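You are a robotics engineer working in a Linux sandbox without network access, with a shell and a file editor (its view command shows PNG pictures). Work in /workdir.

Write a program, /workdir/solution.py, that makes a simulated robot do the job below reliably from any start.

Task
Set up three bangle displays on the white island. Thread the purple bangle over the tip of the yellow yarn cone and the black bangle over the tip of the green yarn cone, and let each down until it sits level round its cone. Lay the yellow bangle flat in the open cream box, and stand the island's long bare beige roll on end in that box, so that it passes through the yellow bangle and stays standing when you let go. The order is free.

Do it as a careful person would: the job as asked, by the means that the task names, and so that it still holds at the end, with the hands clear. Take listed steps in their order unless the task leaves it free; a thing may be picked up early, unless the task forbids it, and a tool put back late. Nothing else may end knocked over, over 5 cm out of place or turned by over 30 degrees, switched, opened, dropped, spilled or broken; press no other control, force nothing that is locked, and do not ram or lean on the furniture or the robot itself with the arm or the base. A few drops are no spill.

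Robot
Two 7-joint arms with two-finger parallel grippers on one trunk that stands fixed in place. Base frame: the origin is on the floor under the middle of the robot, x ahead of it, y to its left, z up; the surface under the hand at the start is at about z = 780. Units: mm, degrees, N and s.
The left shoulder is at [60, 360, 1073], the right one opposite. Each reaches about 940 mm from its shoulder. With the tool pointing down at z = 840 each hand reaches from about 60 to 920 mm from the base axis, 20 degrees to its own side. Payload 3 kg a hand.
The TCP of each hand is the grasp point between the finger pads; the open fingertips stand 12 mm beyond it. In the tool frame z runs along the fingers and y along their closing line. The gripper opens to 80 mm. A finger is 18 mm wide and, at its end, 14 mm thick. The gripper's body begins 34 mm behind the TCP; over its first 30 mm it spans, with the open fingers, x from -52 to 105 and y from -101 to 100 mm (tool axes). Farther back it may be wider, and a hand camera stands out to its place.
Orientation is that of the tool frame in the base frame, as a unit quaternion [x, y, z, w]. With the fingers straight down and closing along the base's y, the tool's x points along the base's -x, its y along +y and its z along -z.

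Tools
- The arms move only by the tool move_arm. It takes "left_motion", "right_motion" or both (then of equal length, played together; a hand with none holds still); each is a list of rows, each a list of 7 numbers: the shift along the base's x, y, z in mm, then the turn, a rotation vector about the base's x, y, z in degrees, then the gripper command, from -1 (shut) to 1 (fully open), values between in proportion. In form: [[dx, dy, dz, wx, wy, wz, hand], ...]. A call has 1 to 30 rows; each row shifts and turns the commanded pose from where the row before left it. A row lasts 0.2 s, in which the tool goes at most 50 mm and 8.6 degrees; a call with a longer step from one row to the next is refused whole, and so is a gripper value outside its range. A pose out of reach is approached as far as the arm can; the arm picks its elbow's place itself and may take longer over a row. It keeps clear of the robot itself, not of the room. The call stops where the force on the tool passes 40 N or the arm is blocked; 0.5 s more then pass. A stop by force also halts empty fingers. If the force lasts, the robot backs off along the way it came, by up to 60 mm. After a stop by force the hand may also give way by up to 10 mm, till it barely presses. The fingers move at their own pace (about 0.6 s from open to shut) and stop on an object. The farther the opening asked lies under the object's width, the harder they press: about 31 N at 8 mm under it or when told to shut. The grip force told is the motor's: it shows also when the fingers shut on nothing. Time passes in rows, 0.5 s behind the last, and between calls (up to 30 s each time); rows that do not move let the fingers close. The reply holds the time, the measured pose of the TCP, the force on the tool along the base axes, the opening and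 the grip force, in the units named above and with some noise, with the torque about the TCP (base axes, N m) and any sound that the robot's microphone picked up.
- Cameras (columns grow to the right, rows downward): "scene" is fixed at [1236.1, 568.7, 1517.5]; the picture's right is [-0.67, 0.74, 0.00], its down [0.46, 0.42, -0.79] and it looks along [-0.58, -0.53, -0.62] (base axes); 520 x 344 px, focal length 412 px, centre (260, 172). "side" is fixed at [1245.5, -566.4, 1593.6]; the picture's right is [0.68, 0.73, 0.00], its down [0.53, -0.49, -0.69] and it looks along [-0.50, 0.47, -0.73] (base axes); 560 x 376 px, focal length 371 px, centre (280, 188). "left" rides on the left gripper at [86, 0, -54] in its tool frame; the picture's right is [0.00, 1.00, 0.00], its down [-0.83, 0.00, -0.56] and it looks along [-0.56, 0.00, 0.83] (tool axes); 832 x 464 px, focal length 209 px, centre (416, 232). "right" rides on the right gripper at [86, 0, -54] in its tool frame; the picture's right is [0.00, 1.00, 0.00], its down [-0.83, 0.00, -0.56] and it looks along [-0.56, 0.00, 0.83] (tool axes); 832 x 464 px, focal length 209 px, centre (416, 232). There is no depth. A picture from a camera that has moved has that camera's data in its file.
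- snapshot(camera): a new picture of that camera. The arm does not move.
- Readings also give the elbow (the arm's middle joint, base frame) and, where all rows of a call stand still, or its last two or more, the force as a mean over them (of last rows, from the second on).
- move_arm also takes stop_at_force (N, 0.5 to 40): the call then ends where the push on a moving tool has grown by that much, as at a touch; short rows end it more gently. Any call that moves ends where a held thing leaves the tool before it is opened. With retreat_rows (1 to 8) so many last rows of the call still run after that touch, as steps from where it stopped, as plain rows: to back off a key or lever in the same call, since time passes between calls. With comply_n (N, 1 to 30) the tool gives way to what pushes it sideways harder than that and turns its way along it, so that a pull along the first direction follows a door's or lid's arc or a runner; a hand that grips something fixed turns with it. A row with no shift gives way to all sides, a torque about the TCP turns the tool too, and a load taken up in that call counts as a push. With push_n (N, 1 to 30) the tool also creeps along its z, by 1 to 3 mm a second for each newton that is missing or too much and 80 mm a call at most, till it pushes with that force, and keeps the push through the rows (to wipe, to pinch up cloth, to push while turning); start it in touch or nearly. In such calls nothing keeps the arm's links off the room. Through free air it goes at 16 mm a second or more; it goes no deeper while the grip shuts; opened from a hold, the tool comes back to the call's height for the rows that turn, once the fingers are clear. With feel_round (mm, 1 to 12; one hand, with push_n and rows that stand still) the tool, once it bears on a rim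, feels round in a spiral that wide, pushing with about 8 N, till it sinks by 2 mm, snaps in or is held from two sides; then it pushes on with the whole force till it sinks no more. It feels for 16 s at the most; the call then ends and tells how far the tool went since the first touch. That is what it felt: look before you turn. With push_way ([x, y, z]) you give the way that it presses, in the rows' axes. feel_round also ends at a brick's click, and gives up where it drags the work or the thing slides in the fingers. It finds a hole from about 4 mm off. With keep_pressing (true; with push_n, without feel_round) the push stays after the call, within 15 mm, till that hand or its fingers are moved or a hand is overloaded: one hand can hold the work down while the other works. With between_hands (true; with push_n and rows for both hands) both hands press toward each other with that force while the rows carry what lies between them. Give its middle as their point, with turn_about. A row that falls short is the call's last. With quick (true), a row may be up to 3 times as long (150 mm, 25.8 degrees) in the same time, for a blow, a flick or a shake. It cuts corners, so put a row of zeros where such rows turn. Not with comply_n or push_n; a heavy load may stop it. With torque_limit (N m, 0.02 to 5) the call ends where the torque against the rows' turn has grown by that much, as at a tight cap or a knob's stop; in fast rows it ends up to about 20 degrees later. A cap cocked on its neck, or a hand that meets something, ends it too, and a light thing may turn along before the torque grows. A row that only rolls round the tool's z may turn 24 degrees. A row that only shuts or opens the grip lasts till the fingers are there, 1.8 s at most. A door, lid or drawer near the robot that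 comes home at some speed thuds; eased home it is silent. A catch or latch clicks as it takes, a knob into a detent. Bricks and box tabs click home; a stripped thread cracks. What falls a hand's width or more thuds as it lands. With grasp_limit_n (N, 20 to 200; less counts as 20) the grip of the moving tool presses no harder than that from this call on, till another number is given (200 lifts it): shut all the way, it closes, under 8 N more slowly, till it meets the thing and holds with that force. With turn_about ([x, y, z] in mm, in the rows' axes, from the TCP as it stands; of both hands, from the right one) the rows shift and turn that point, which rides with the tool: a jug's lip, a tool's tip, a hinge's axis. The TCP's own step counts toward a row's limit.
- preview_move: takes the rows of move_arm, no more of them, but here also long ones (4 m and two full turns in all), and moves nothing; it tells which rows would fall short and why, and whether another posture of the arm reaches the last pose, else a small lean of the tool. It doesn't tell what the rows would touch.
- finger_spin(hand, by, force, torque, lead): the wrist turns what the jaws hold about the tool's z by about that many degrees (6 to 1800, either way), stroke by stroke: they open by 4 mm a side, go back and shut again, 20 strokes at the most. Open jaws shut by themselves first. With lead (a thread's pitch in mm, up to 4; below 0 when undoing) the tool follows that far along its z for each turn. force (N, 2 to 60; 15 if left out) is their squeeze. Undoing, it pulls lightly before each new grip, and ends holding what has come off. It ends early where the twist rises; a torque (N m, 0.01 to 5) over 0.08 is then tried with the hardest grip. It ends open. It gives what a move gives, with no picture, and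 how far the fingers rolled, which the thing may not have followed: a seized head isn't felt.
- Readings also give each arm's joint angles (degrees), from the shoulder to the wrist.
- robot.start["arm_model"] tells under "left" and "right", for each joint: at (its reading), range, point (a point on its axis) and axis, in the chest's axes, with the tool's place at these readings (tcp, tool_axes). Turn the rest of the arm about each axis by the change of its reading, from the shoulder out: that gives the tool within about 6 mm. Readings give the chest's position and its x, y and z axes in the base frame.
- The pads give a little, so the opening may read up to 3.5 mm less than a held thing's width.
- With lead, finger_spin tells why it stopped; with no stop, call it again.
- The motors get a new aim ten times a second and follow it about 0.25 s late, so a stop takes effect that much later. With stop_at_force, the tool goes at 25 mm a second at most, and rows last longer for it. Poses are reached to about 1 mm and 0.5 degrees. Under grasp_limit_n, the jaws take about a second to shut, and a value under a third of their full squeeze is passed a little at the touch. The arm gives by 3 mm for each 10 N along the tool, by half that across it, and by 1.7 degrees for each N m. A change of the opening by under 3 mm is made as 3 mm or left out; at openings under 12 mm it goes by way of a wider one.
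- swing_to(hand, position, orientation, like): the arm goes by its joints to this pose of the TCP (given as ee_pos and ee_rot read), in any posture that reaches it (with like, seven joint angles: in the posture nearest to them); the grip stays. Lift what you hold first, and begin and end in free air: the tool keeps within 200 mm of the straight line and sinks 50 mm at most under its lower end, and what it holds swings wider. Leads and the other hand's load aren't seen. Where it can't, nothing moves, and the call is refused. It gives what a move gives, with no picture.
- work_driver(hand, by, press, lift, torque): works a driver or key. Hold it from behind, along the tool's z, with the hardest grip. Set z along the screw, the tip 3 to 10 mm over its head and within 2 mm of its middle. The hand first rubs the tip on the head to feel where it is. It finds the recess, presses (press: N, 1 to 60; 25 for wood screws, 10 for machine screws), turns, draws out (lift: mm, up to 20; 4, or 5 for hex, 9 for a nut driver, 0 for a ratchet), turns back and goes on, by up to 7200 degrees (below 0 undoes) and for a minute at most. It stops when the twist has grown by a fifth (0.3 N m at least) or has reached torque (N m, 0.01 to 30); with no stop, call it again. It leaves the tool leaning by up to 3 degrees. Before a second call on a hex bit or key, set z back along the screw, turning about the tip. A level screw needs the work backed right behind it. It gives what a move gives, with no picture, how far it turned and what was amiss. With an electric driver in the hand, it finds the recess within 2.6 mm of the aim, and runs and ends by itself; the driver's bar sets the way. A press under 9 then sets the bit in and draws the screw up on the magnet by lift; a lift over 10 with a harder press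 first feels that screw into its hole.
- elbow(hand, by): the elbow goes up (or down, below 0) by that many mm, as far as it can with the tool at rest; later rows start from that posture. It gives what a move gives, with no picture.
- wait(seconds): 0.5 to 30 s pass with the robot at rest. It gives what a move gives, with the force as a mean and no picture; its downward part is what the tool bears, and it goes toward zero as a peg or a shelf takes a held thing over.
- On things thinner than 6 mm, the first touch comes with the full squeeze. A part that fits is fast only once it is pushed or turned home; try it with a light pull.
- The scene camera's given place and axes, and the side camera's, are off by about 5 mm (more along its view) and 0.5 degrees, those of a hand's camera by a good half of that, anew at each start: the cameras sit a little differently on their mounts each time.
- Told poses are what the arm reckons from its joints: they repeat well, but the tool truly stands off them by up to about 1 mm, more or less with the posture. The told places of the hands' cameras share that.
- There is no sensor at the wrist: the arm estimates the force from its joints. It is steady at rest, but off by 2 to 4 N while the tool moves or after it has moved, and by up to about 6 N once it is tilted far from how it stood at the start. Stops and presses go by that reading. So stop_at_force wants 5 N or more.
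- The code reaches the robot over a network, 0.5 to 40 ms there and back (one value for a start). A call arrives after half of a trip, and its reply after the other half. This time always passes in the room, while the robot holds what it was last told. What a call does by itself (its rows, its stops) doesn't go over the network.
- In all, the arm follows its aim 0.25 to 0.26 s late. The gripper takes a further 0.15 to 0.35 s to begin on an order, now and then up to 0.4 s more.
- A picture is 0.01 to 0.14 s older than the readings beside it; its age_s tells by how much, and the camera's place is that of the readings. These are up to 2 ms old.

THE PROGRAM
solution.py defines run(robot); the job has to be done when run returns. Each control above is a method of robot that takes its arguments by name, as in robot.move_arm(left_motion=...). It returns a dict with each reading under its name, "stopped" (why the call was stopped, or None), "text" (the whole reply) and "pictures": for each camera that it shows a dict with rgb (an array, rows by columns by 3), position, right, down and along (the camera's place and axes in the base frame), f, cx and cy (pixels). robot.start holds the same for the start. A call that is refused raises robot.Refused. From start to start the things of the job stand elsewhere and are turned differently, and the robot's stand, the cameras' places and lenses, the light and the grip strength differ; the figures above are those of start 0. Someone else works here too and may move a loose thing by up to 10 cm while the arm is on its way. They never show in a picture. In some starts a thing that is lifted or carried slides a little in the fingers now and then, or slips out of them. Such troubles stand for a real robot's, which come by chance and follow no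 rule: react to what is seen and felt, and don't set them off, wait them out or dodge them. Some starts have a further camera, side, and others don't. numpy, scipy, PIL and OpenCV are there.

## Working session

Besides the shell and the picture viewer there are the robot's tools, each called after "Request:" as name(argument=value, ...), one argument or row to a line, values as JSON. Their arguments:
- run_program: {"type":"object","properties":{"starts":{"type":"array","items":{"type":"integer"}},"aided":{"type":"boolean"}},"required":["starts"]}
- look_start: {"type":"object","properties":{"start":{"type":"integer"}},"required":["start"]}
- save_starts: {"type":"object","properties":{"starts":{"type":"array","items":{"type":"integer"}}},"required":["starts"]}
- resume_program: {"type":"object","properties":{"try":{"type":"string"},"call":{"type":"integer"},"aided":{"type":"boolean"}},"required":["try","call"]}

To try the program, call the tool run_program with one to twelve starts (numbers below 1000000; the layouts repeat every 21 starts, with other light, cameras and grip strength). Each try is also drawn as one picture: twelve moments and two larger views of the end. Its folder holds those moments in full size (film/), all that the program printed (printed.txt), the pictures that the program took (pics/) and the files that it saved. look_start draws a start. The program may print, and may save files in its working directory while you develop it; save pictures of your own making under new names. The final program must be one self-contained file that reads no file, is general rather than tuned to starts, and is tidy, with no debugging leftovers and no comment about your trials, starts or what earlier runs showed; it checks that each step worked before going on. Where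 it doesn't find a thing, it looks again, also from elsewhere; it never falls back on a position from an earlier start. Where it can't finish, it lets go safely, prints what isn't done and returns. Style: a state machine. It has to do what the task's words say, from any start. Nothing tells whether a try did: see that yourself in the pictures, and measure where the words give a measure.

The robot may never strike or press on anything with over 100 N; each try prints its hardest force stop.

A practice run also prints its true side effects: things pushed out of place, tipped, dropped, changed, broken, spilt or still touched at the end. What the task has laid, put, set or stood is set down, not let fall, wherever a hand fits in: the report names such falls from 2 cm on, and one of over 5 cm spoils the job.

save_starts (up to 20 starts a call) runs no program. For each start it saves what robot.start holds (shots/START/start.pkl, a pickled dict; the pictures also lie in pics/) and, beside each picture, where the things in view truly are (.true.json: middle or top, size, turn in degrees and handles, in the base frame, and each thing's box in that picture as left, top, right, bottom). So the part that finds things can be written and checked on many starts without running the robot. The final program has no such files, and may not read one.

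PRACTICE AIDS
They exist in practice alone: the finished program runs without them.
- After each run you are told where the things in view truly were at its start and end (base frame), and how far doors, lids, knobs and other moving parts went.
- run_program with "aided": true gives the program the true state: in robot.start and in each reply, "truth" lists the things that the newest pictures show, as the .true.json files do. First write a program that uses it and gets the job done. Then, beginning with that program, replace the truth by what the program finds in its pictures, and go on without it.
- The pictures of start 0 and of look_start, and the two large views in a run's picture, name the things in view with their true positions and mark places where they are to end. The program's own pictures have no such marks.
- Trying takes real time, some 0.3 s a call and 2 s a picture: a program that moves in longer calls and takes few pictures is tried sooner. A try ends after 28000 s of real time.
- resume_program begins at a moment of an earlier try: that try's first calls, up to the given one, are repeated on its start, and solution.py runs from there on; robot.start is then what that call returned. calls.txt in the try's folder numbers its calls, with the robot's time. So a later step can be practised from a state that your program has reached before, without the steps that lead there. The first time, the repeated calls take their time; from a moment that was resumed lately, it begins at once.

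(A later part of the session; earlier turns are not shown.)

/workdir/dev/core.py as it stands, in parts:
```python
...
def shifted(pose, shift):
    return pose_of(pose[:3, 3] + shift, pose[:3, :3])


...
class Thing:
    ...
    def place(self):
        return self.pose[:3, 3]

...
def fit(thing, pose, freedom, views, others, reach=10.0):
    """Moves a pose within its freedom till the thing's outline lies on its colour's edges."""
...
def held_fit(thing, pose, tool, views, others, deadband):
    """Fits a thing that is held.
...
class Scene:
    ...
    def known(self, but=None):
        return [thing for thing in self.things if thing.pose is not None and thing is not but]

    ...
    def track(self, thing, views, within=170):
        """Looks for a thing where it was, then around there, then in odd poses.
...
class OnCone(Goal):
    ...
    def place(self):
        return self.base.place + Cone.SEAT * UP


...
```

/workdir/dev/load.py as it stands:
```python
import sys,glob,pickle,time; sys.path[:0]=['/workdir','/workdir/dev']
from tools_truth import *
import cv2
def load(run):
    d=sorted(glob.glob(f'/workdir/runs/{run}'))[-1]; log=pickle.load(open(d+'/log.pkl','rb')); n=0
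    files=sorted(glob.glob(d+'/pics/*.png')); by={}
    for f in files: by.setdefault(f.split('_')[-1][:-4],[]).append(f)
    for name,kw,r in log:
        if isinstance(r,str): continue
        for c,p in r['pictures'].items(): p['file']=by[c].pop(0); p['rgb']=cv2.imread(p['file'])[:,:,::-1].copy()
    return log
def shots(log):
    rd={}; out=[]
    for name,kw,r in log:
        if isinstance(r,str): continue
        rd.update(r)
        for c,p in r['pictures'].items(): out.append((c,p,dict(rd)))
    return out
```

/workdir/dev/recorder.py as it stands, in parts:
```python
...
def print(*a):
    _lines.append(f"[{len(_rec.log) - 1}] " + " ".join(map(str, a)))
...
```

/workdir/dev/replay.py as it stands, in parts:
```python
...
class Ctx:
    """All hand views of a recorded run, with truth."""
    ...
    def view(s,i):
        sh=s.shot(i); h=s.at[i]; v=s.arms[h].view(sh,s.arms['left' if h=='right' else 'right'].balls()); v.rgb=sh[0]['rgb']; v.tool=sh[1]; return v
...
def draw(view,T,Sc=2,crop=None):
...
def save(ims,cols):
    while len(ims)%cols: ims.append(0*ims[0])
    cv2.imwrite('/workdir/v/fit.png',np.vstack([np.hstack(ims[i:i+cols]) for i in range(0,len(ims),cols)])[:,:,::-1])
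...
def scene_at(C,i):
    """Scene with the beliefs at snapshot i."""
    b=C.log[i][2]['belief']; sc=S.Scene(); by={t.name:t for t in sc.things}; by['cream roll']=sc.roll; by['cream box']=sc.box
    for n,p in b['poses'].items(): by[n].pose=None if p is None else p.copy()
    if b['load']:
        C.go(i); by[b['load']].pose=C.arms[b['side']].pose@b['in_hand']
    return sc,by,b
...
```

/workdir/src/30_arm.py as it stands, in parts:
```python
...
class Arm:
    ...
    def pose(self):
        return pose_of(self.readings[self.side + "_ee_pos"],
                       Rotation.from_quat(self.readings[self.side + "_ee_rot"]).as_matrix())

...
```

```bash
cd /workdir; cat src/50_job.py; cat dev/recorder.py
```

```text
# --------------------------------------------------------------------------
# The goals
# --------------------------------------------------------------------------

class Goal:
    """A thing, and where it is to be.

    base: what it is set on or into; stops: the heights above its place at which it is
    lined up on the way down; near, level: by how much it may end aside and tilted.
    """

    PLAY = 12.0                 # by how much it may end too high or too low
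    axis = UP
    entered = None

    def __init__(self, thing, base):
        self.thing, self.base = thing, base

    def ready(self):
        return self.thing.pose is not None and (not self.base or self.base.pose is not None)

    def poses(self):
        """The poses in which the thing may be let go."""
        return spun(pose_of(self.place), 15)

    def met(self, drop=0.0):
        return (self.ready() and apart(self.thing.pose, pose_of(self.place)) < self.near
                and abs(self.thing.place[2] - self.place[2]) < self.PLAY + drop
                and abs(self.thing.pose[:3, 2] @ self.axis) > np.cos(np.radians(self.level)))


class OnCone(Goal):
    grips, stops, near, level = OUTSIDE_GRIPS, (80, 33), 12, 11

    def __str__(self):
        return f"the {self.thing.name} level round the {self.base.name}"

    @property
    def place(self):
        return self.base.place + Cone.SEAT * UP


class InBox(Goal):
    grips, stops, near, level = INSIDE_GRIPS, (130, 55), 24, 14

    def __str__(self):
        return f"the {self.thing.name} flat in the box"

    @property
    def entered(self):
        return self.base

    @property
    def place(self):
        return self.base.place + (Box.WALL + Bangle.HALF) * UP

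    def poses(self):
        """A hand that has to lean far meets the rim just before the bangle meets the floor."""
        return [shifted(pose, drop * UP) for drop in (0, 6, 12) for pose in super().poses()]


class Standing(Goal):
    grips, stops, near, level = ROLL_GRIPS, (75, 30), 20, 4

    def __init__(self, thing, bedding):
        super().__init__(thing, bedding.thing)
        self.bedding = bedding

    def __str__(self):
        return f"the roll on end in the box, through the {self.base.name}"

    def ready(self):
        return super().ready() and self.bedding.met()

    @property
    def place(self):
        return np.r_[self.base.place[:2], TABLE + Box.WALL + Roll.HALF]


class OnIsland(Goal):
    """A free spot, where a thing is put down to be taken up in another way."""

    stops, near, level = (100, 30), 30, 30

    def __init__(self, thing, scene, random):
        super().__init__(thing, None)
        self.grips = ROLL_GRIPS if thing is scene.roll else OUTSIDE_GRIPS + INSIDE_GRIPS
        spots = np.array([thing.shape.resting(*spot) for spot in
                          random.uniform([520, -380, 0], [820, 380, 180], (400, 3))])
        middles = placed(spots, thing.shape.balls)[..., :3]
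        room = [solid.bulk(middles) for solid in [*scene.known(but=thing), scene.clutter]]
        room = np.min(room + [middles[..., 0] - 420], axis=(0, 2))
        self.spot = spots[np.argmax(np.minimum(room, 120) - 0.1 * np.abs(spots[:, 1, 3]))]
        self.place, self.axis = self.spot[:3, 3], self.spot[:3, 2]

    def poses(self):
        return spun(self.spot, 15) + spun(flipped(self.spot), 15)


# --------------------------------------------------------------------------
# The job
# --------------------------------------------------------------------------

class Job:
    """The state machine.  Each state is a method that returns the next one.

    survey -> choose -> reach -> grasp -> carry -> line_up -> lower -> release -> choose ...
    A failed check leads to recover, too many of them to give_up.  The job is done when a
    survey shows all goals met.
    """

    HIGH = 1290.0
    LOOKOUTS = ((800, 430, 15), (680, 130, -20), (540, 420, 0))     # x, y, yaw for the left hand
    MOST_SETBACKS, MOST_PLANS = 20, 70

    def __init__(self, robot):
        self.robot = robot
        readings = dict(robot.start)
        self.arms = [Arm(robot, side, readings) for side in ("left", "right")]
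        self.random = np.random.default_rng(0)
        self.scene = scene = Scene()
        purple, black, yellow, _ = scene.bangles
        bedding = InBox(yellow, scene.box)
        self.goals = [OnCone(purple, scene.cones[0]), OnCone(black, scene.cones[1]),
                      bedding, Standing(scene.roll, bedding)]
        self.arm = self.watcher = self.arms[0]
        self.goal = self.grip = self.picks = self.option = None
        self.surveyed = False
        self.drop = 0.0
        self.setbacks = self.plans = self.surveys = self.presses = 0
        self.tries = Counter()

    def run(self):
        state = self.begin
        while state:
            try:
                state = state()
            except Setback as setback:
                print(f"Setback: {setback}.")
                self.setbacks += 1
                if state == self.give_up:
                    break
                state = self.recover if self.setbacks <= self.MOST_SETBACKS else self.give_up
        for goal in self.goals:
            print(f"{'Done' if goal.met() else 'Not done'}: {goal}.")

    # Helpers

    def other(self, arm):
        return self.arms[arm is self.arms[0]]

    def planner(self, arm, but=None, other_balls=None):
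        other = self.other(arm)
        if other_balls is None:
            other_balls = other.chain.balls(other.joints[None], other.carried())[0]
        return Planner(arm, self.scene, but or arm.load, other_balls, self.random)

    def travel(self, arm, options, planner=None):
        """Swings to the first of the options that a clear path leads to, and returns it."""
        planner = planner or self.planner(arm)
        for option in options[:12]:
            path = planner.path(option.joints[0])
            if path:
                arm.swing(path, option.route[0])
                return option
        raise Setback(f"there is no clear way for the {arm.side} arm")

    def go_high(self, arm, lookout):
        x, y, yaw = lookout
        pose = pose_of([x, arm.sign * y, self.HIGH], tool_rotation(arm.sign * yaw, 34))
        if differ(pose, arm.pose, 10, 3):
            self.travel(arm, self.planner(arm).options([[pose]], OPEN))

    def park(self):
        """Takes both hands clear, the higher one first."""
        for arm in sorted(self.arms, key=lambda arm: -arm.pose[2, 3]):
            self.go_high(arm, self.LOOKOUTS[-1])
            arm.set_opening(OPEN)

    def look(self, arm):
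        view = arm.view(arm.shoot(), self.other(arm).balls())
        if self.arm.load:
            self.arm.check_hold()
            self.arm.load.pose = self.arm.pose @ self.arm.in_hand
        return [view]

    def find_again(self, thing, views):
        pose = self.scene.track(thing, views)
        if pose is None:
            raise Setback(f"the {thing.name} is not where it was")
        thing.pose = pose

    def check_load(self, views):
        """Measures how the load sits in the fingers."""
        arm, load = self.arm, self.arm.load
        others = self.scene.known(but=load)
        across = arm.pose[:3, 1]
        for pitch in (0, -20, 20, -45, 45):
            guess = pose_of(load.place, turn(across, pitch) @ load.pose[:3, :3])
            found = held_fit(load, guess, arm.pose, views, others, arm.grip.deadband)
            if found.sound:
                load.pose = found.pose
                arm.in_hand = np.linalg.inv(arm.pose) @ load.pose
                return
        raise Setback(f"the {load.name} does not sit in the fingers as it should")

    def variety(self, thing, count):
        """Random costs, which lead to other ways with a thing that has been tried often."""
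        return self.random.uniform(0, np.clip(self.tries[thing] - 1, 0, 4) / 2, count)

    def pick_options(self, arm, thing, grip):
        tools = np.array(spun(thing.pose, 15) + spun(flipped(thing.pose), 15)) @ np.linalg.inv(grip.in_hand)
        tools = tools[tools[:, 2, 2] < 0.1]
        extra = grip.cost + 3 * np.abs(tools[:, 2, 1])
        extra += self.variety(thing, len(tools))
        return self.planner(arm, but=thing).options(
            [pick_route(tool, grip) for tool in tools], grip.before, self.scene.box, extra)

    def place_options(self, arm, goal, grip, in_hand):
        poses = np.array(goal.poses())
        tools = poses @ np.linalg.inv(in_hand)
        extra = np.where(tools[:, 2, 2] < 0.4, 3 * np.abs(tools[:, 2, 1]), np.inf)
        extra += 0.25 * (poses[:, 2, 3] - goal.place[2])
        extra += self.variety(goal.thing, len(tools))
        opening = max(grip.after, np.mean(grip.widths))
        return self.planner(arm, but=goal.thing).options(
            [place_route(tool, grip, goal.stops[0]) for tool in tools], opening, goal.entered, extra)

    def placeable(self, goal):
        return any(self.place_options(arm, goal, grip, grip.in_hand)
                   for arm, grip in itertools.product(self.arms, goal.grips))

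    def plan(self, goal):
        """The hand and grip that suit both the picking and the placing best, or None."""
        plans = []
        for arm, grip in itertools.product(self.arms, goal.grips):
            picks = self.pick_options(arm, goal.thing, grip)
            places = picks and self.place_options(arm, goal, grip, grip.in_hand)
            if places:
                plans.append((picks[0].cost + places[0].cost, arm, grip, picks))
        return min(plans, key=lambda plan: plan[0], default=None)

    def watch_options(self, placing):
        """Poses of the free hand from which its camera sees the roll and the box from the side."""
        holder, helper = self.arm, self.other(self.arm)
        swept = holder.chain.balls(placing.joints, holder.carried()).reshape(-1, 4)
        base, routes, extra = self.goal.base.place, [], []
        cones = [cone for cone in self.scene.cones if cone.pose is not None]
        for yaw, away, height, spin in itertools.product(range(0, 360, 20), (270, 340), (340, 410), (0, 180)):
            eye = base - away * heading(yaw) + height * UP
            camera = pose_of(eye, tool_rotation(yaw, 48) @ turn(UP, 90 + spin))
            hidden = min((cone.bulk(np.linspace(base, eye, 30)).min() for cone in cones), default=np.inf)
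            along = heading(yaw) @ placing.route[WORK][:3, 2]
            routes.append([camera @ np.linalg.inv(helper.mount)])
            extra.append(np.inf if along > 0.6 else 3 * along ** 2 + 3 * ramp(hidden, 40, 0) + away / 200)
        return self.planner(helper, other_balls=swept).options(routes, OPEN, extra=np.array(extra))

    def aim(self, height):
        """The tool pose that holds the load as its goal wants it, at a height above its place."""
        rotation, in_hand = self.option.route[WORK][:3, :3], self.arm.in_hand
        axis = rotation @ in_hand[:3, 2]
        rotation = bend(axis, self.goal.axis * np.sign(self.goal.axis @ axis)) @ rotation
        return pose_of(self.goal.place + (height + self.drop) * UP - rotation @ in_hand[:3, 3], rotation)

    def watch(self):
        """Looks at the load and at its base.  Tells whether the plan for setting it down holds.

        From the side, distances show less well, so a base stays put unless it has plainly moved.
        """
        goal = self.goal
        if not goal.base:
            return True
        views, before = self.look(self.watcher), goal.base.pose
        self.check_load(views)
        moved = self.scene.notice_moves(views, but=(goal.thing, goal.base))
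        self.find_again(goal.base, views)
        if self.watcher is not self.arm and not differ(goal.base.pose, before, 14, 10):
            goal.base.pose = before
        if not goal.ready():
            self.find_again(self.scene.box, views)
        if not goal.ready():
            raise Setback(f"the {goal.base.name} is out of place")
        aim = self.aim(0)
        return not moved and not differ(aim, self.option.route[WORK], 22, 8) and self.arm.reaches(aim)

    # States

    def begin(self):
        for arm in sorted(self.arms, key=lambda arm: arm.sign * arm.pose[1, 3], reverse=True):
            x, y, _ = self.LOOKOUTS[-1]
            arm.move(pose_of([x, arm.sign * y, self.HIGH], arm.pose[:3, :3]), 45)
        return self.survey

    def survey(self):
        """Looks over the island with both hands; each time from other places."""
        views = []
        for arm in self.arms:
            aside = self.random.uniform(-1, 0.5, (2, 3)) * [90, 70, 15] * (self.surveys > 0)
            shots = []
            for lookout in [*(self.LOOKOUTS[:2] + aside), self.LOOKOUTS[-1]]:
                self.go_high(arm, lookout)
                shots.append(arm.shoot())
            if arm.mount is None:
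                arm.calibrate(shots)
            views += [arm.view(shot, self.other(arm).balls()) for shot in shots]
        balls = np.vstack([arm.balls() for arm in self.arms])
        pictures = [self.robot.snapshot(camera=camera)["pictures"][camera]
                    for camera in ("scene", "side") if camera in self.robot.start["pictures"]]
        self.scene.survey(views, [View(p, colour_cast([p]), camera_pose(p), balls) for p in pictures])
        self.surveys += 1
        self.surveyed = True
        return self.choose

    def choose(self):
        """Plans the next goal.  The roll comes last, because it is easily knocked over."""
        left = [goal for goal in self.goals if not goal.met()]
        if not left:
            return None if self.surveyed else self.survey
        self.plans += 1
        if self.plans > self.MOST_PLANS:
            return self.give_up
        steps = [(goal, detour) for detour in (False, True) for goal in left if goal.ready()]
        steps.sort(key=lambda step: (self.tries[step[0].thing] // 5, isinstance(step[0], Standing)))
        for goal, detour in steps:
            if detour and self.placeable(goal):
                goal = OnIsland(goal.thing, self.scene, self.random)
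            elif detour:
                continue
            plan = self.plan(goal)
            if plan:
                _, self.arm, self.grip, self.picks = plan
                self.goal = goal
                return self.reach
        self.scene.leeway = min(self.scene.leeway + 8, 24)
        raise Setback("what is left cannot be seen or reached")

    def reach(self):
        """Brings the fingers to the thing, and follows it with the camera on the way."""
        arm, thing, grip = self.arm, self.goal.thing, self.grip
        self.surveyed = False
        self.go_high(self.other(arm), self.LOOKOUTS[-1])
        arm.set_opening(grip.before)
        route, planned = self.travel(arm, self.picks).route, thing.pose
        for following in (2, 3, WORK) if grip.come.any() else (2, WORK):
            views = self.look(arm)
            moved = self.scene.notice_moves(views, but=(thing,))
            self.find_again(thing, views)
            if moved or differ(thing.pose, planned, 14, 6):
                arm.move(route[0])
                return self.choose
            arm.move(follow(planned, thing.pose) @ route[following], force=None if following == 2 else 6)
        return self.grasp

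    def grasp(self):
        arm, thing = self.arm, self.goal.thing
        self.tries[thing] += 1
        arm.set_opening(self.grip.hold)
        arm.load, arm.grip = thing, self.grip
        planned = arm.pose @ self.grip.in_hand
        arm.in_hand = np.linalg.inv(arm.pose) @ follow(planned, thing.pose) @ planned
        arm.check_hold()
        arm.move(shifted(arm.pose, 110 * UP), 14)
        if thing is not self.scene.roll:
            self.check_load(self.look(arm))
        return self.carry

    def carry(self):
        """Takes the load above its place.  The roll hides that from its own hand, so the other watches."""
        arm, goal = self.arm, self.goal
        self.plans += 1
        if self.plans > self.MOST_PLANS:
            return self.give_up
        self.go_high(self.other(arm), self.LOOKOUTS[-1])
        self.watcher = self.other(arm) if isinstance(goal, Standing) else arm
        options = self.place_options(arm, goal, arm.grip, arm.in_hand)
        if self.watcher is not arm:
            options = sorted(options[:12], key=lambda option: option.cost + min(
                (post.cost for post in self.watch_options(option)), default=np.inf))
        self.option = self.travel(arm, options)
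        self.drop = (self.option.route[WORK] @ arm.in_hand)[2, 3] - goal.place[2]
        if self.watcher is not arm:
            self.travel(self.watcher, self.watch_options(self.option))
        return self.line_up

    def line_up(self):
        """Brings the load from stop to stop, and corrects it there by what the camera shows."""
        arm = self.arm
        hover, low = self.goal.stops
        if not self.watch():
            return self.carry
        arm.move(self.aim(hover))
        for _ in range(3):
            arm.move(self.aim(low), force=6)
            if not self.watch():
                arm.move(shifted(arm.pose, (hover - low) * UP))
                return self.carry
            if not differ(self.aim(low), arm.pose, 1.5, 1.5):
                break
        return self.lower

    def lower(self):
        """Lets the load down till it rests, and checks there that it may be let go."""
        arm, goal = self.arm, self.goal
        arm.press_down(self.aim(-self.drop - 2 * goal.PLAY))
        arm.load.pose = arm.pose @ arm.in_hand
        if goal.base:
            self.check_load(self.look(self.watcher))
        if goal.met(self.drop):
            return self.release
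        arm.move(shifted(arm.pose, (self.aim(goal.stops[0])[2, 3] - arm.pose[2, 3]) * UP))
        self.presses += 1
        if self.presses % 3 == 0:
            raise Setback(f"the {goal.thing.name} did not go down into its place")
        return self.line_up

    def release(self):
        """Lets go, draws the fingers away and looks how the thing has come to rest."""
        arm, goal = self.arm, self.goal
        arm.load = None
        arm.set_opening(arm.grip.after)
        if arm.grip.go.any():
            arm.move(shifted(arm.pose, arm.pose[:3, :3] @ arm.grip.go), 10)
        arm.slide(shifted(arm.pose, 100 * UP))
        self.find_again(goal.thing, self.look(self.watcher))
        self.park()
        return self.choose if goal.met() else self.survey

    def recover(self):
        """Draws the hand up.  What it still holds is put down; then everything is looked for anew."""
        arm = self.arm
        arm.recheck_load()
        if arm.load and isinstance(self.goal, OnIsland):
            arm.let_go()
        arm.draw_up()
        if arm.load:
            self.goal = OnIsland(arm.load, self.scene, self.random)
            return self.carry
        self.park()
        return self.survey

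    def give_up(self):
        """Sets down what is held, and takes the hands clear."""
        self.arm.recheck_load()
        if self.arm.load:
            self.arm.let_go()
        self.arm.draw_up()
        self.park()


def run(robot):
    Job(robot).run()


# ---- development wrapper ----
import pickle as _pickle, traceback as _tb, time as _time
class _Recorder:
    def __init__(s, robot):
        s._r = robot; s.start = robot.start; s.Refused = robot.Refused
        s.log = [("start", {}, s._strip(robot.start))]
    @staticmethod
    def _strip(r):
        r = dict(r); r["pictures"] = {c: {k: v for k, v in p.items() if k != "rgb"} for c, p in (r.get("pictures") or {}).items()}
        return r
    def __getattr__(s, name):
        def f(**kw):
            try: r = getattr(s._r, name)(**kw)
            except s.Refused as e:
                s.log.append((name, kw, str(e))); raise
            s.log.append((name, kw, s._strip(r)))
            if name == "snapshot" and _now: s.log[-1][2]["belief"] = _belief(*_now)
            return r
        return f
def _belief(job, state):
    a = job.arm
    return dict(state=state, poses={t.name: None if t.pose is None else t.pose.copy() for t in job.scene.things}, side=a.side,
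                load=a.load and a.load.name, in_hand=a.in_hand, grip=job.grip and tuple(job.grip), goal=job.goal and (type(job.goal).__name__, job.goal.thing.name))
_now = None
_run = run
_print = print
_lines = []
_rec = None
def print(*a):
    _lines.append(f"[{len(_rec.log) - 1}] " + " ".join(map(str, a)))
def _wrap(name):
    f = getattr(Job, name)
    def g(self, *a, **k):
        global _now
        _now = (self, name)
        t0 = _time.process_time(); n0 = len(_rec.log) - 1
        try: return f(self, *a, **k)
        finally:
            extra = ""
            if name == "choose" and self.goal: extra = f"{self.arm.side} {self.goal.thing.name} {type(self.goal).__name__} cost {self.picks[0].cost:.1f}"
            if name == "carry" and self.option: extra = f"cost {self.option.cost:.1f}"
            _lines.append(f"  <{name} {n0}-{len(_rec.log) - 1} cpu {_time.process_time() - t0:.1f} {extra}>")
    setattr(Job, name, g)
if "Job" in globals():
    Job.MOST_SETBACKS = min(Job.MOST_SETBACKS, 8)
    for _n in "begin survey choose reach grasp carry line_up lower release recover give_up".split():
        if hasattr(Job, _n): _wrap(_n)
def run(robot):
    global _rec
    _rec = _Recorder(robot)
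    try: _run(_rec)
    except Exception: _lines.append(_tb.format_exc()[-1200:])
    finally:
        _pickle.dump(_rec.log, open("log.pkl", "wb")); open("states.txt", "w").write("\n".join(_lines) + "\n")
        for l in _lines:
            if not l.startswith("  <") and "] Done" not in l: _print(l[:700] if "Traceback" not in l else l)
```

```bash
cd /workdir; cat runs/015_start96/states.txt; ls runs/015_start96; cat runs/015_start96/printed.txt | head -40
```

```text
  <begin 0-2 cpu 0.0 >
  <survey 2-28 cpu 3.6 >
  <choose 28-28 cpu 1.4 left purple bangle OnCone cost 1.5>
  <reach 28-41 cpu 0.2 >
  <grasp 41-43 cpu 0.0 >
[43] Setback: the purple bangle is not in the left hand.
  <recover 43-48 cpu 0.0 >
  <survey 48-72 cpu 1.6 >
  <choose 72-72 cpu 1.6 left purple bangle OnCone cost 1.5>
  <reach 72-85 cpu 0.3 >
  <grasp 85-89 cpu 0.1 >
  <carry 89-91 cpu 0.2 cost 2.1>
  <line_up 91-97 cpu 0.2 >
  <lower 97-101 cpu 0.1 >
  <release 101-108 cpu 0.1 >
  <choose 108-108 cpu 0.7 right black bangle OnCone cost 1.5>
  <reach 108-120 cpu 0.4 >
  <grasp 120-124 cpu 0.1 >
  <carry 124-125 cpu 0.1 cost 3.9>
  <line_up 125-131 cpu 0.2 >
  <lower 131-135 cpu 0.1 >
  <release 135-142 cpu 0.1 >
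  <choose 142-142 cpu 4.3 right yellow bangle InBox cost 1.2>
  <reach 142-152 cpu 0.2 >
  <grasp 152-156 cpu 0.1 >
  <carry 156-159 cpu 0.3 cost 2.6>
  <line_up 159-166 cpu 0.5 >
  <carry 166-166 cpu 0.2 cost 2.6>
[166] Setback: there is no clear way for the right arm.
  <recover 166-168 cpu 0.0 >
  <carry 168-170 cpu 0.2 cost 0.8>
  <line_up 170-172 cpu 0.0 >
  <lower 172-174 cpu 0.0 >
  <release 174-181 cpu 0.1 >
  <choose 181-181 cpu 3.5 right yellow bangle InBox cost 1.7>
  <reach 181-190 cpu 0.3 >
  <grasp 190-194 cpu 0.1 >
  <carry 194-196 cpu 0.1 cost 6.0>
  <line_up 196-198 cpu 0.2 >
[198] Setback: the box is not where it was.
  <recover 198-200 cpu 0.0 >
  <carry 200-202 cpu 0.2 cost 0.7>
  <line_up 202-204 cpu 0.0 >
  <lower 204-206 cpu 0.0 >
  <release 206-215 cpu 0.2 >
  <choose 215-215 cpu 3.2 right yellow bangle InBox cost 1.8>
  <reach 215-225 cpu 0.3 >
  <choose 225-225 cpu 1.9 right yellow bangle InBox cost 1.4>
  <reach 225-232 cpu 0.2 >
  <grasp 232-236 cpu 0.1 >
  <carry 236-238 cpu 0.2 cost 4.9>
  <line_up 238-244 cpu 0.3 >
  <lower 244-248 cpu 0.1 >
  <release 248-256 cpu 0.1 >
  <choose 256-256 cpu 3.3 right roll Standing cost 0.4>
  <reach 256-265 cpu 0.2 >
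  <grasp 265-267 cpu 0.0 >
  <carry 267-268 cpu 2.2 cost 4.9>
[268] Setback: the roll is not in the right hand.
  <recover 268-275 cpu 0.1 >
  <survey 275-297 cpu 2.5 >
  <choose 297-297 cpu 3.3 right roll Standing cost 0.5>
  <reach 297-308 cpu 0.2 >
  <grasp 308-310 cpu 0.0 >
  <carry 310-316 cpu 2.8 cost 0.8>
  <line_up 316-322 cpu 0.2 >
[322] Setback: the roll does not sit in the fingers as it should.
  <recover 322-324 cpu 0.0 >
  <carry 324-330 cpu 0.2 cost 1.1>
  <line_up 330-332 cpu 0.0 >
  <lower 332-334 cpu 0.0 >
  <release 334-341 cpu 0.1 >
  <choose 341-341 cpu 3.7 right roll Standing cost 0.7>
  <reach 341-350 cpu 0.2 >
  <grasp 350-352 cpu 0.0 >
  <carry 352-359 cpu 1.9 cost 1.2>
  <line_up 359-365 cpu 0.2 >
  <lower 365-369 cpu 0.1 >
  <release 369-382 cpu 0.3 >
  <survey 382-403 cpu 1.7 >
  <choose 403-403 cpu 0.0 right roll Standing cost 0.7>
[403] Done: the purple bangle level round the yellow cone.
[403] Done: the black bangle level round the green cone.
[403] Done: the yellow bangle flat in the box.
[403] Done: the roll on end in the box, through the yellow bangle.
calls.txt
film
film.png
log.pkl
pics
printed.txt
solution.py
states.txt
[43] Setback: the purple bangle is not in the left hand.
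[166] Setback: there is no clear way for the right arm.
[198] Setback: the box is not where it was.
[268] Setback: the roll is not in the right hand.
[322] Setback: the roll does not sit in the fingers as it should.
```

```bash
cd /workdir; cat dev/trace.py; cat dev/replay.py
```

```text
import sys,glob,pickle,numpy as np
np.set_printoptions(suppress=True,precision=1,linewidth=220)
d=sorted(glob.glob(f'/workdir/runs/{sys.argv[1]}'))[-1]; log=pickle.load(open(d+'/log.pkl','rb'))
a,b=map(int,sys.argv[2].split('-')); pat=sys.argv[3] if len(sys.argv)>3 else None
for i,(n,kw,r) in enumerate(log):
    if not a<=i<=b or (n=='wait' and b-a>3): continue
    if isinstance(r,str): print(i,n,'REFUSED',r[:200]); continue
    if n=='snapshot':
        print(i,'snap',kw['camera'],[(t['name'][:6],*map(int,t['centre']),t.get('tilt')) for t in r.get('truth',[]) if pat and any(p in t['name'] for p in pat.split(',')) and (t['centre'][2]>790 or pat.endswith('!'))]); continue
    h=kw.get('hand') or ('left' if 'left_motion' in kw else 'right')
    m=kw.get(h+'_motion'); mv=f"d{np.sum(m,0)[:3]} r{np.linalg.norm(np.sum(m,0)[3:6]):.1f} F{kw.get('stop_at_force','')}" if m else ''
    print(i,n[:5],h[0],mv,np.array(r[h+'_ee_pos']),'w',r[h+'_gripper_width'],'f',np.array(r[h+'_ft_force']),np.array(r[h+'_joint angles']).round() if n=='swing_to' else '',(r['stopped'] or '')[14:110])
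import sys; sys.path[:0]=['/workdir','/workdir/dev']
import numpy as np, cv2, time, importlib
from load import *
import core as S
np.set_printoptions(suppress=True,precision=1,linewidth=220)
class Ctx:
    """All hand views of a recorded run, with truth."""
    def __init__(s,run):
        s.log=log=load(run); rd=dict(log[0][2]); s.rd0=dict(rd); s.at={}; s.reads={}
        for i,(n,kw,r) in enumerate(log):
            if isinstance(r,str): continue
            rd.update(r); s.reads[i]=dict(rd)
            if n=='snapshot': s.at[i]=kw['camera']
        s.arms={h:S.Arm(None,h,dict(s.rd0)) for h in('left','right')}
        for h,a in s.arms.items(): a.calibrate([s.shot(i) for i in [i for i,c in s.at.items() if c==h][:3]])
    def go(s,i):
        for a in s.arms.values(): a.readings.update(s.reads[i])
    def shot(s,i):
        s.go(i); h=s.at[i]; a=s.arms[h]; return s.log[i][2]['pictures'][h],a.pose,a.opening
    def view(s,i):
        sh=s.shot(i); h=s.at[i]; v=s.arms[h].view(sh,s.arms['left' if h=='right' else 'right'].balls()); v.rgb=sh[0]['rgb']; v.tool=sh[1]; return v
    def truth(s,i,name): return [t for t in s.log[i][2].get('truth',[]) if name in t['name']]
def draw(view,T,Sc=2,crop=None):
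    im=cv2.resize(view.rgb,None,fx=Sc,fy=Sc,interpolation=cv2.INTER_CUBIC)
    m=cv2.resize(view.clear,None,fx=Sc,fy=Sc)<.5; im[m]=im[m]*.7
    for t in T:
        if t.pose is None: continue
        P,N=S.outline(view,t,t.pose,[o for o in T if o is not t and o.pose is not None])
        for u in view.project(P)[0]: cv2.circle(im,tuple(((u+.5)*Sc).astype(int).tolist()),1,(255,0,0),-1)
    if crop: im=im[int(crop[1]*Sc):int(crop[3]*Sc),int(crop[0]*Sc):int(crop[2]*Sc)]
    return im
def save(ims,cols):
    while len(ims)%cols: ims.append(0*ims[0])
    cv2.imwrite('/workdir/v/fit.png',np.vstack([np.hstack(ims[i:i+cols]) for i in range(0,len(ims),cols)])[:,:,::-1])
class Player:
    class Refused(Exception): pass
    class End(Exception): pass
    def __init__(s,run,upto=10**9): s.log=load(run); s.start=s.log[0][2]; s.i=0; s.upto=min(upto,len(s.log)-1)
    def __getattr__(s,name):
        def f(**kw):
            if s.i>=s.upto: raise Player.End()
            s.i+=1; n,k,r=s.log[s.i]
            if n!=name: print('diverged at',s.i,n,name); raise Player.End()
            if isinstance(r,str): raise s.Refused(r)
            return r
        return f
def replay(run,upto=10**9):
    p=Player(run,upto); J=S.Job(p)
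    try: J.run()
    except Player.End: pass
    return J
def job_at(C,i,survey):
    """Job with the scene from the six survey snapshots that end before call `survey`, and readings of call i."""
    class R: start=C.rd0
    J=S.Job(R); idx=[k for k,c in C.at.items() if c in('left','right') and k<=survey][-6:]
    V=[C.view(k) for k in idx]; balls=np.vstack([a.balls() for a in C.arms.values()])
    F=[C.log[k][2]['pictures'][c] for k,c in C.at.items() if c in('scene','side') and idx[-1]<k<=survey]
    J.scene.survey(V,[S.View(p,S.colour_cast([p]),S.camera_pose(p),balls) for p in F]); J.V=V
    for a in J.arms: a.mount,a.cast=C.arms[a.side].mount,C.arms[a.side].cast
    J.arms[0].readings.update(C.reads[i]); return J
def scene_at(C,i):
    """Scene with the beliefs at snapshot i."""
    b=C.log[i][2]['belief']; sc=S.Scene(); by={t.name:t for t in sc.things}; by['cream roll']=sc.roll; by['cream box']=sc.box
    for n,p in b['poses'].items(): by[n].pose=None if p is None else p.copy()
    if b['load']:
        C.go(i); by[b['load']].pose=C.arms[b['side']].pose@b['in_hand']
    return sc,by,b
def true_of(C,i,thing):
    key={'bangle':'bangle','roll':'bracelet roll','cone':'yarn cone','box':'small gift box'}[thing.name.split()[-1]]
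    T=[t for t in C.log[i][2].get('truth',[]) if t['name']==key]
    if not T: return None
    return min(T,key=lambda t:np.linalg.norm(np.array(t['centre'])-thing.place))
def states(run): print(' '.join(__import__('re').sub(r'cpu [0-9.]* ?','',l.strip()) for l in open(f'/workdir/runs/{run}/states.txt') if '] Done' not in l))
RUNS=lambda pat:[d.split('/')[-1] for d in sorted(glob.glob('/workdir/runs/'+pat))]
```

```bash
cd /workdir; python3 dev/trace.py 015_start96 152-202 'bangle,small gift!' | cut -c1-260; python3 dev/trace.py 015_start96 305-330 'bracelet roll' | cut -c1-260
```

```text
152 move_ r d[  0.    0.3 -40.2] r0.2 F6 [501.1  36.1 796.9] w 13.9 f [-2.3 -0.3 -0.4]  
153 move_ r d[0. 0. 0.] r0.0 F [501.1  36.2 797. ] w 32.9 f [-0.9 -0.3  0.1]  
154 move_ r d[  0.   0. 110.] r0.0 F [500.7  37.2 907.7] w 33.0 f [ 0.   1.2 -0.7]  
156 snap right [('bangle', 861, 149, 878, 1), ('bangle', 845, -536, 878, 0), ('bangle', 501, 36, 898, 0)]
157 swing r  [701.5 -29.5 954.2] w 33.1 f [-0.8  0.1 -1. ] [ 27.  35.   3.  87. -12.  54. -99.] 
158 swing r  [ 857.  -182.2 1005.8] w 33.1 f [ 0.2  0.9 -0.1] [  12.   47.    2.   62.   -9.   56. -147.] 
159 swing r  [ 856.  -181.6  932.9] w 33.1 f [-1.4  1.3  0.8] [  12.   54.    3.   59.  -10.   56. -147.] 
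161 snap right [('bangle', 861, 149, 878, 1), ('bangle', 845, -536, 878, 0), ('bangle', 857, -182, 922, 0), ('bangle', 621, -450, 788, 0)]
162 move_ r d[-0.9 -1.9  0.1] r0.2 F [ 855.4 -183.8  931.3] w 33.1 f [-1.   1.2 -0.1]  
163 move_ r d[ -0.3  -0.1 -74.6] r0.2 F6 [ 854.5 -184.4  856.5] w 33.2 f [0.1 1.3 2.7]  
165 snap right [('bangle', 861, 149, 878, 1), ('bangle', 845, -536, 878, 0), ('bangle', 855, -185, 847, 0), ('bangle', 621, -450, 788, 0)]
166 move_ r d[ 0.  0. 75.] r0.0 F [ 854.4 -184.3  931.8] w 33.2 f [-0.5 -0.3  0.5]  
168 move_ r d[  0.   0. 110.] r0.0 F10 [ 854.5 -184.1 1041.7] w 33.2 f [-1.8 -0.1  1.4]  
169 swing r  [795.8 -83.4 966.6] w 33.2 f [1.2 1.  1.2] [  21.   50.    3.   60.  -13.   67. -108.] 
170 swing r  [717.3  -4.8 896.7] w 33.3 f [-1.3  1.1 -1.7] [ 32.  50.  -1.  69. -12.  66. -68.] 
171 move_ r d[0.1 0.1 0.6] r0.2 F [717.3  -5.1 898. ] w 33.3 f [-1.5  1.3 -1.6]  
172 move_ r d[  0.1   0.4 -70.7] r0.2 F6 [717.4  -4.5 826.6] w 33.3 f [ 0.9  0.1 -0.3]  
173 move_ r d[  0.   -0.2 -53.3] r0.4 F5 [717.9  -4.1 797.5] w 33.3 f [-1.6  1.1  1. ]   17 (right hand): the force on the tool changed by as much as was asked; the commanded pose now 
174 move_ r d[ -0.5  -0.6 -24.2] r0.4 F5 [718.4  -3.9 797.4] w 33.3 f [-0.6  1.1  0.5]   3 (right hand): the force on the tool changed by as much as was asked; the commanded pose now l
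175 move_ r d[0. 0. 0.] r0.0 F [717.7  -4.2 797.5] w 14.3 f [-1.9  0.7  0.1]  
176 move_ r d[  0.   0. 100.] r0.0 F [717.2  -4.2 897.4] w 14.3 f [-0.2 -0.3  1.6]  
178 snap right [('bangle', 861, 149, 878, 1), ('bangle', 845, -536, 878, 0), ('bangle', 717, -6, 788, 0)]
179 swing r  [ 705.3 -224.5 1167.2] w 14.3 f [-0.6  1.3  0.1] [  20.    8.   -6.   99.  -12.   58. -124.] 
180 swing r  [ 540.  -419.5 1289.7] w 14.3 f [-0.7  1.1  0.9] [  14.  -34.  -18.  130.  -10.   48. -179.] 
181 move_ r d[0. 0. 0.] r0.0 F [ 539.6 -419.8 1290.4] w 79.5 f [-0.2  2.3  0.2]  
182 move_ r d[0. 0. 0.] r0.0 F [ 539.5 -419.8 1290.4] w 14.5 f [-0.3  2.3  0.6]  
183 swing r  [ 704.8 -251.4 1174.2] w 14.5 f [-0.8  0.8  0.3] [  18.    1.   -6.  114.  -40.   35. -135.] 
184 swing r  [713.3  -6.3 920.1] w 14.5 f [0.  1.9 1.4] [ 26.  35.   2. 100. -71.  20. -89.] 
186 snap right [('bangle', 861, 149, 878, 1), ('bangle', 845, -536, 878, 0), ('bangle', 717, -6, 788, 0)]
187 move_ r d[ -0.2   1.7 -80.2] r0.2 F [713.3  -5.  840.3] w 14.5 f [-1.9  0.3  3.5]  
189 snap right [('bangle', 861, 149, 878, 1), ('bangle', 845, -536, 878, 0), ('bangle', 717, -6, 788, 0)]
190 move_ r d[  0.4  -0.7 -40.5] r0.2 F6 [714.1  -5.1 800. ] w 14.5 f [-1.8  1.4  1.7]  
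191 move_ r d[0. 0. 0.] r0.0 F [714.1  -5.  800.2] w 29.1 f [ 1.  -0.3  3.1]  
192 move_ r d[  0.   0. 110.] r0.0 F [713.9  -5.1 909.6] w 29.1 f [-0.9  2.   1.3]  
194 snap right [('bangle', 861, 149, 878, 1), ('bangle', 845, -536, 878, 0), ('bangle', 717, -6, 898, 0)]
195 swing r  [832.5 -74.5 928.1] w 29.3 f [-0.6  1.1 -0.7] [  20.   47.   -0.   81.  -47.   20. -118.] 
196 swing r  [ 923.5 -170.5  945.7] w 29.3 f [-0.4  1.3 -0.4] [  13.   58.   -2.   63.  -22.   19. -149.] 
198 snap right [('bangle', 861, 149, 878, 1), ('bangle', 845, -536, 878, 0), ('bangle', 927, -171, 934, 0), ('bangle', 621, -450, 788, 0)]
200 move_ r d[  0.   0. 110.] r0.0 F10 [ 923.4 -170.7 1056.1] w 29.3 f [0.8 1.9 1.3]  
201 swing r  [836.  -58.4 950.4] w 29.3 f [0.6 1.  2.8] [  24.   54.    2.   60.  -33.   53. -110.] 
202 swing r  [734.9   3.3 899.7] w 29.4 f [-0.9  2.2  2. ] [ 37.  57.   0.  59. -44.  75. -66.] 
305 move_ r d[ -2.1  -2.  -80.1] r0.1 F [ 651.6 -156.   842. ] w 74.0 f [1.6 0.3 2.9]  
307 snap right [('bracel', 677, -139, 801, 117)]
308 move_ r d[  0.1   0.3 -40.1] r0.1 F6 [ 651.7 -155.7  802.2] w 74.0 f [-1.  -1.  -0.9]  
309 move_ r d[0. 0. 0.] r0.0 F [ 651.7 -155.7  802.1] w 40.8 f [-1.1 -1.  -1. ]  
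310 move_ r d[  0.   0. 110.] r0.0 F [ 651.8 -155.7  912.2] w 40.8 f [ 1.2  0.9 -1.5]  
311 swing r  [ 770.3 -113.7  967. ] w 40.8 f [2.8 1.1 0.9] [ 9. 37.  4. 87. 51. 52. 21.] 
312 swing r  [ 907.1 -167.8 1100.5] w 40.7 f [2.8 2.3 1.7] [  0.  50.   6.  64. 103.  58.  57.] 
313 swing r  [ 913.1 -169.7 1023.5] w 40.7 f [2.  3.6 2.3] [  0.  57.   7.  61. 103.  58.  57.] 
314 swing l  [ 655.   322.1 1295.4] w 80.0 f [1.8 3.5 2. ] [  23.  -15.  -13.  118.  -56.   42. -129.] 
315 swing l  [ 724.3  122.7 1243.9] w 80.0 f [2.6 7.1 1.6] [  25.    5.   -2.  107. -100.   34.  -81.] 
316 swing l  [ 698.6  -88.5 1107.6] w 80.0 f [5.  8.9 1.9] [  35.   24.    1.   96. -142.   27.  -32.] 
318 snap left [('bracel', 914, -169, 990, 90)]
319 move_ r d[-0.6 -1.   0.3] r0.1 F [ 912.5 -171.3 1024.8] w 40.7 f [1.5 3.7 0.3]  
320 move_ r d[ -0.1   0.5 -45.8] r0.1 F6 [ 912.1 -170.4  977.9] w 40.7 f [2.5 2.3 2.1]  
322 snap left [('bracel', 913, -169, 945, 90)]
324 move_ r d[  0.   0. 110.] r0.0 F10 [ 912.2 -170.3 1088. ] w 40.7 f [1.4 2.1 2.4]  
325 swing l  [ 723.5  123.1 1244.1] w 80.0 f [1.8 6.5 2.5] [  32.    5.   -9.  107. -100.   34.  -80.] 
326 swing l  [ 654.2  322.7 1296.2] w 80.0 f [1.7 3.8 1.1] [  27.  -15.  -16.  118.  -58.   42. -128.] 
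327 swing l  [ 539.5  420.1 1289.7] w 80.0 f [1.6 3.  1.5] [  20.  -35.  -22.  130.  -15.   50. -176.] 
328 swing r  [796.6 -59.4 992.8] w 40.7 f [ 4.6 -0.3  2.4] [12. 42.  3. 80. 68. 52. 17.] 
329 swing r  [676.1 -28.9 930.1] w 40.7 f [ 4.6 -0.6  1.4] [ 23.  32.   1.  97.  34.  48. -26.] 
330 swing r  [572.6 -35.9 903.1] w 40.7 f [ 0.6  0.6 -1.5] [ 32.  22.   0. 115.   0.  43. -69.] 
```

```bash
cd /workdir; cat > dev/t96.py <<'E'
from replay import *
C=Ctx('015_start96')
ims=[]
for i in (161,164,166,198,318,322):
    if i not in C.at:
        print('no',i); continue
    sc,by,b=scene_at(C,i)
    v=C.view(i)
    ims.append(draw(v,sc.things,1))
save(ims,2)
print(sorted(k for k in C.at if 150<k<330))
E
dev/py dev/t96.py
```

```text
no 164
no 166
[151, 156, 161, 165, 178, 186, 189, 194, 198, 210, 221, 224, 228, 231, 236, 240, 244, 248, 252, 261, 264, 279, 283, 286, 289, 292, 295, 296, 297, 304, 307, 318, 322]
```

```bash
cd /workdir; cat > dev/t96.py <<'E'
from replay import *
C=Ctx('015_start96')
ims=[]
for i in (165,198,318,322):
    sc,by,b=scene_at(C,i)
    v=C.view(i)
    ims.append(draw(v,sc.things,1))
    print(i,{n:(None if t.pose is None else t.place.round()) for n,t in by.items() if n in('box','roll','yellow bangle')})
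    print([ (t['name'],t['centre'],t.get('turn')) for t in C.log[i][2]['truth'] if 'box' in t['name']])
save(ims,2)
E
dev/py dev/t96.py
```

```text
165 {'box': array([ 856., -184.,  780.]), 'roll': array([ 573., -179.,  801.]), 'yellow bangle': array([ 856., -185.,  847.])}
[('small gift box', [909.0, -173.0, 802.0], None)]
198 {'box': array([ 927., -171.,  780.]), 'roll': array([ 573., -179.,  801.]), 'yellow bangle': array([ 927., -171.,  934.])}
[('small gift box', [909.0, -173.0, 802.0], None)]
318 {'box': array([ 914., -171.,  780.]), 'roll': array([ 914., -169.,  994.]), 'yellow bangle': array([ 914., -169.,  792.])}
[('small gift box', [911.0, -173.0, 802.0], None)]
322 {'box': array([ 914., -171.,  780.]), 'roll': array([ 913., -168.,  948.]), 'yellow bangle': array([ 914., -169.,  792.])}
[('small gift box', [911.0, -173.0, 802.0], None)]
```

View /workdir/v/fit.png

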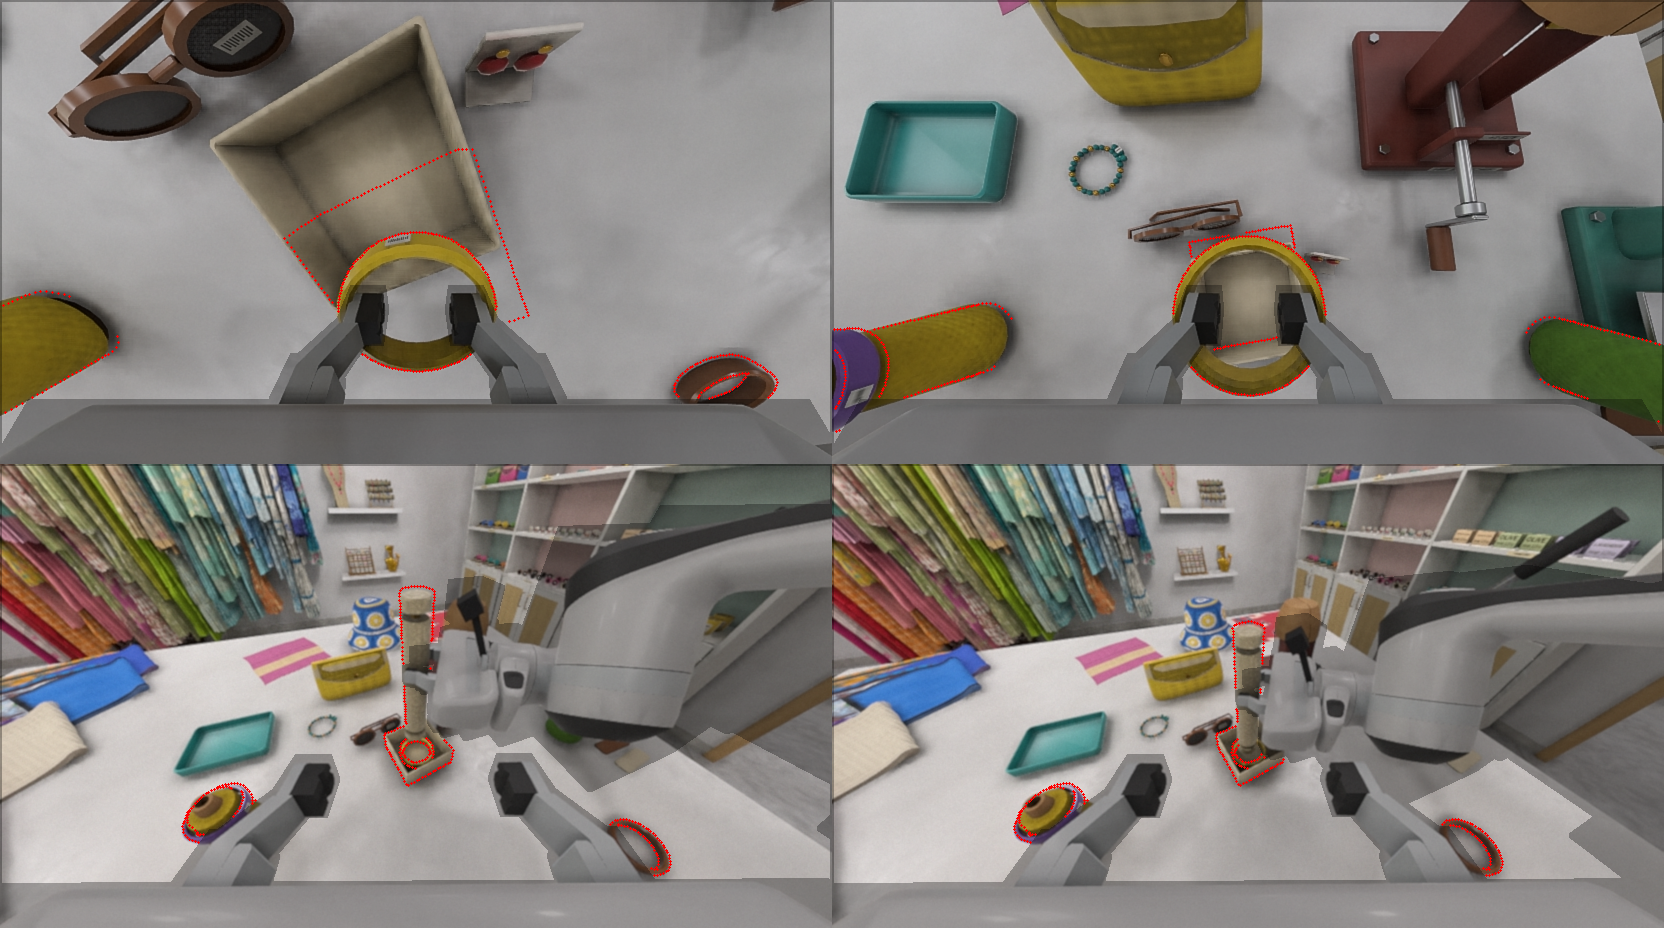

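```bash
cd /workdir; cat > dev/t96.py <<'E'
from replay import *
C=Ctx('015_start96')
for i in (161,165,178,186,189,194,198,210,221,224):
    sc,by,b=scene_at(C,i)
    v=C.view(i)
    box=sc.box; before=box.place.copy()
    p=sc.track(box,[v])
    f=S.fit(box,p,S.SLIDE,[v],sc.known(but=box)) if p is not None else None
    print(i,b['state'],before.round(),None if p is None else p[:3,3].round(),f and (round(f.support,2),f.seen),[ t['centre'] for t in C.log[i][2]['truth'] if 'box' in t['name']])
i=165
sc,by,b=scene_at(C,i); v=C.view(i); sc.box.pose=sc.track(sc.box,[v])
ims=[draw(v,sc.things,1)]
f=S.fit(sc.box,S.shifted(sc.box.pose,np.array([909,-173,780])-sc.box.place),S.SLIDE,[v],sc.known(but=sc.box)); print(f.pose[:3,3],f.support,f.seen)
sc.box.pose=f.pose
ims.append(draw(v,sc.things,1))
ims.append((np.dstack([v.maps['cream']]*3)*255).astype(np.uint8))
for i in (322,):
    sc,by,b=scene_at(C,i); v=C.view(i)
    ims.append((np.dstack([v.maps['cream']]*3)*255).astype(np.uint8))
    a=C.arms[b['side']]
    f=S.held_fit(sc.roll,sc.roll.pose,a.pose,[v],sc.known(but=sc.roll),0); print(f.pose[:3,3],f.support,f.seen)
save(ims,2)
E
dev/py dev/t96.py
```

```text
161 line_up [ 857. -182.  780.] [ 856. -184.  780.] (np.float64(0.99), 136) [[855.0, -184.0, 802.0]]
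165 line_up [ 856. -184.  780.] [ 927. -171.  780.] (np.float64(0.74), 122) [[909.0, -173.0, 802.0]]
178 release [ 927. -171.  780.] [ 917. -174.  780.] (np.float64(0.96), 26) [[909.0, -173.0, 802.0]]
186 reach [ 927. -171.  780.] [ 910. -174.  780.] (np.float64(1.0), 150) [[909.0, -173.0, 802.0]]
189 reach [ 927. -171.  780.] [ 911. -175.  780.] (np.float64(0.99), 94) [[909.0, -173.0, 802.0]]
194 grasp [ 927. -171.  780.] [ 910. -174.  780.] (np.float64(0.98), 157) [[909.0, -173.0, 802.0]]
198 line_up [ 927. -171.  780.] None None [[909.0, -173.0, 802.0]]
210 release [ 927. -171.  780.] [ 911. -175.  780.] (np.float64(0.96), 126) [[909.0, -173.0, 802.0]]
221 reach [ 927. -171.  780.] [ 910. -174.  780.] (np.float64(0.99), 146) [[909.0, -173.0, 802.0]]
224 reach [ 927. -171.  780.] [ 911. -174.  780.] (np.float64(0.99), 84) [[909.0, -173.0, 802.0]]
[ 910.6 -173.3  780. ] 1.0 144
[ 913.2 -168.4  948.1] 0.5510204081632653 49
```

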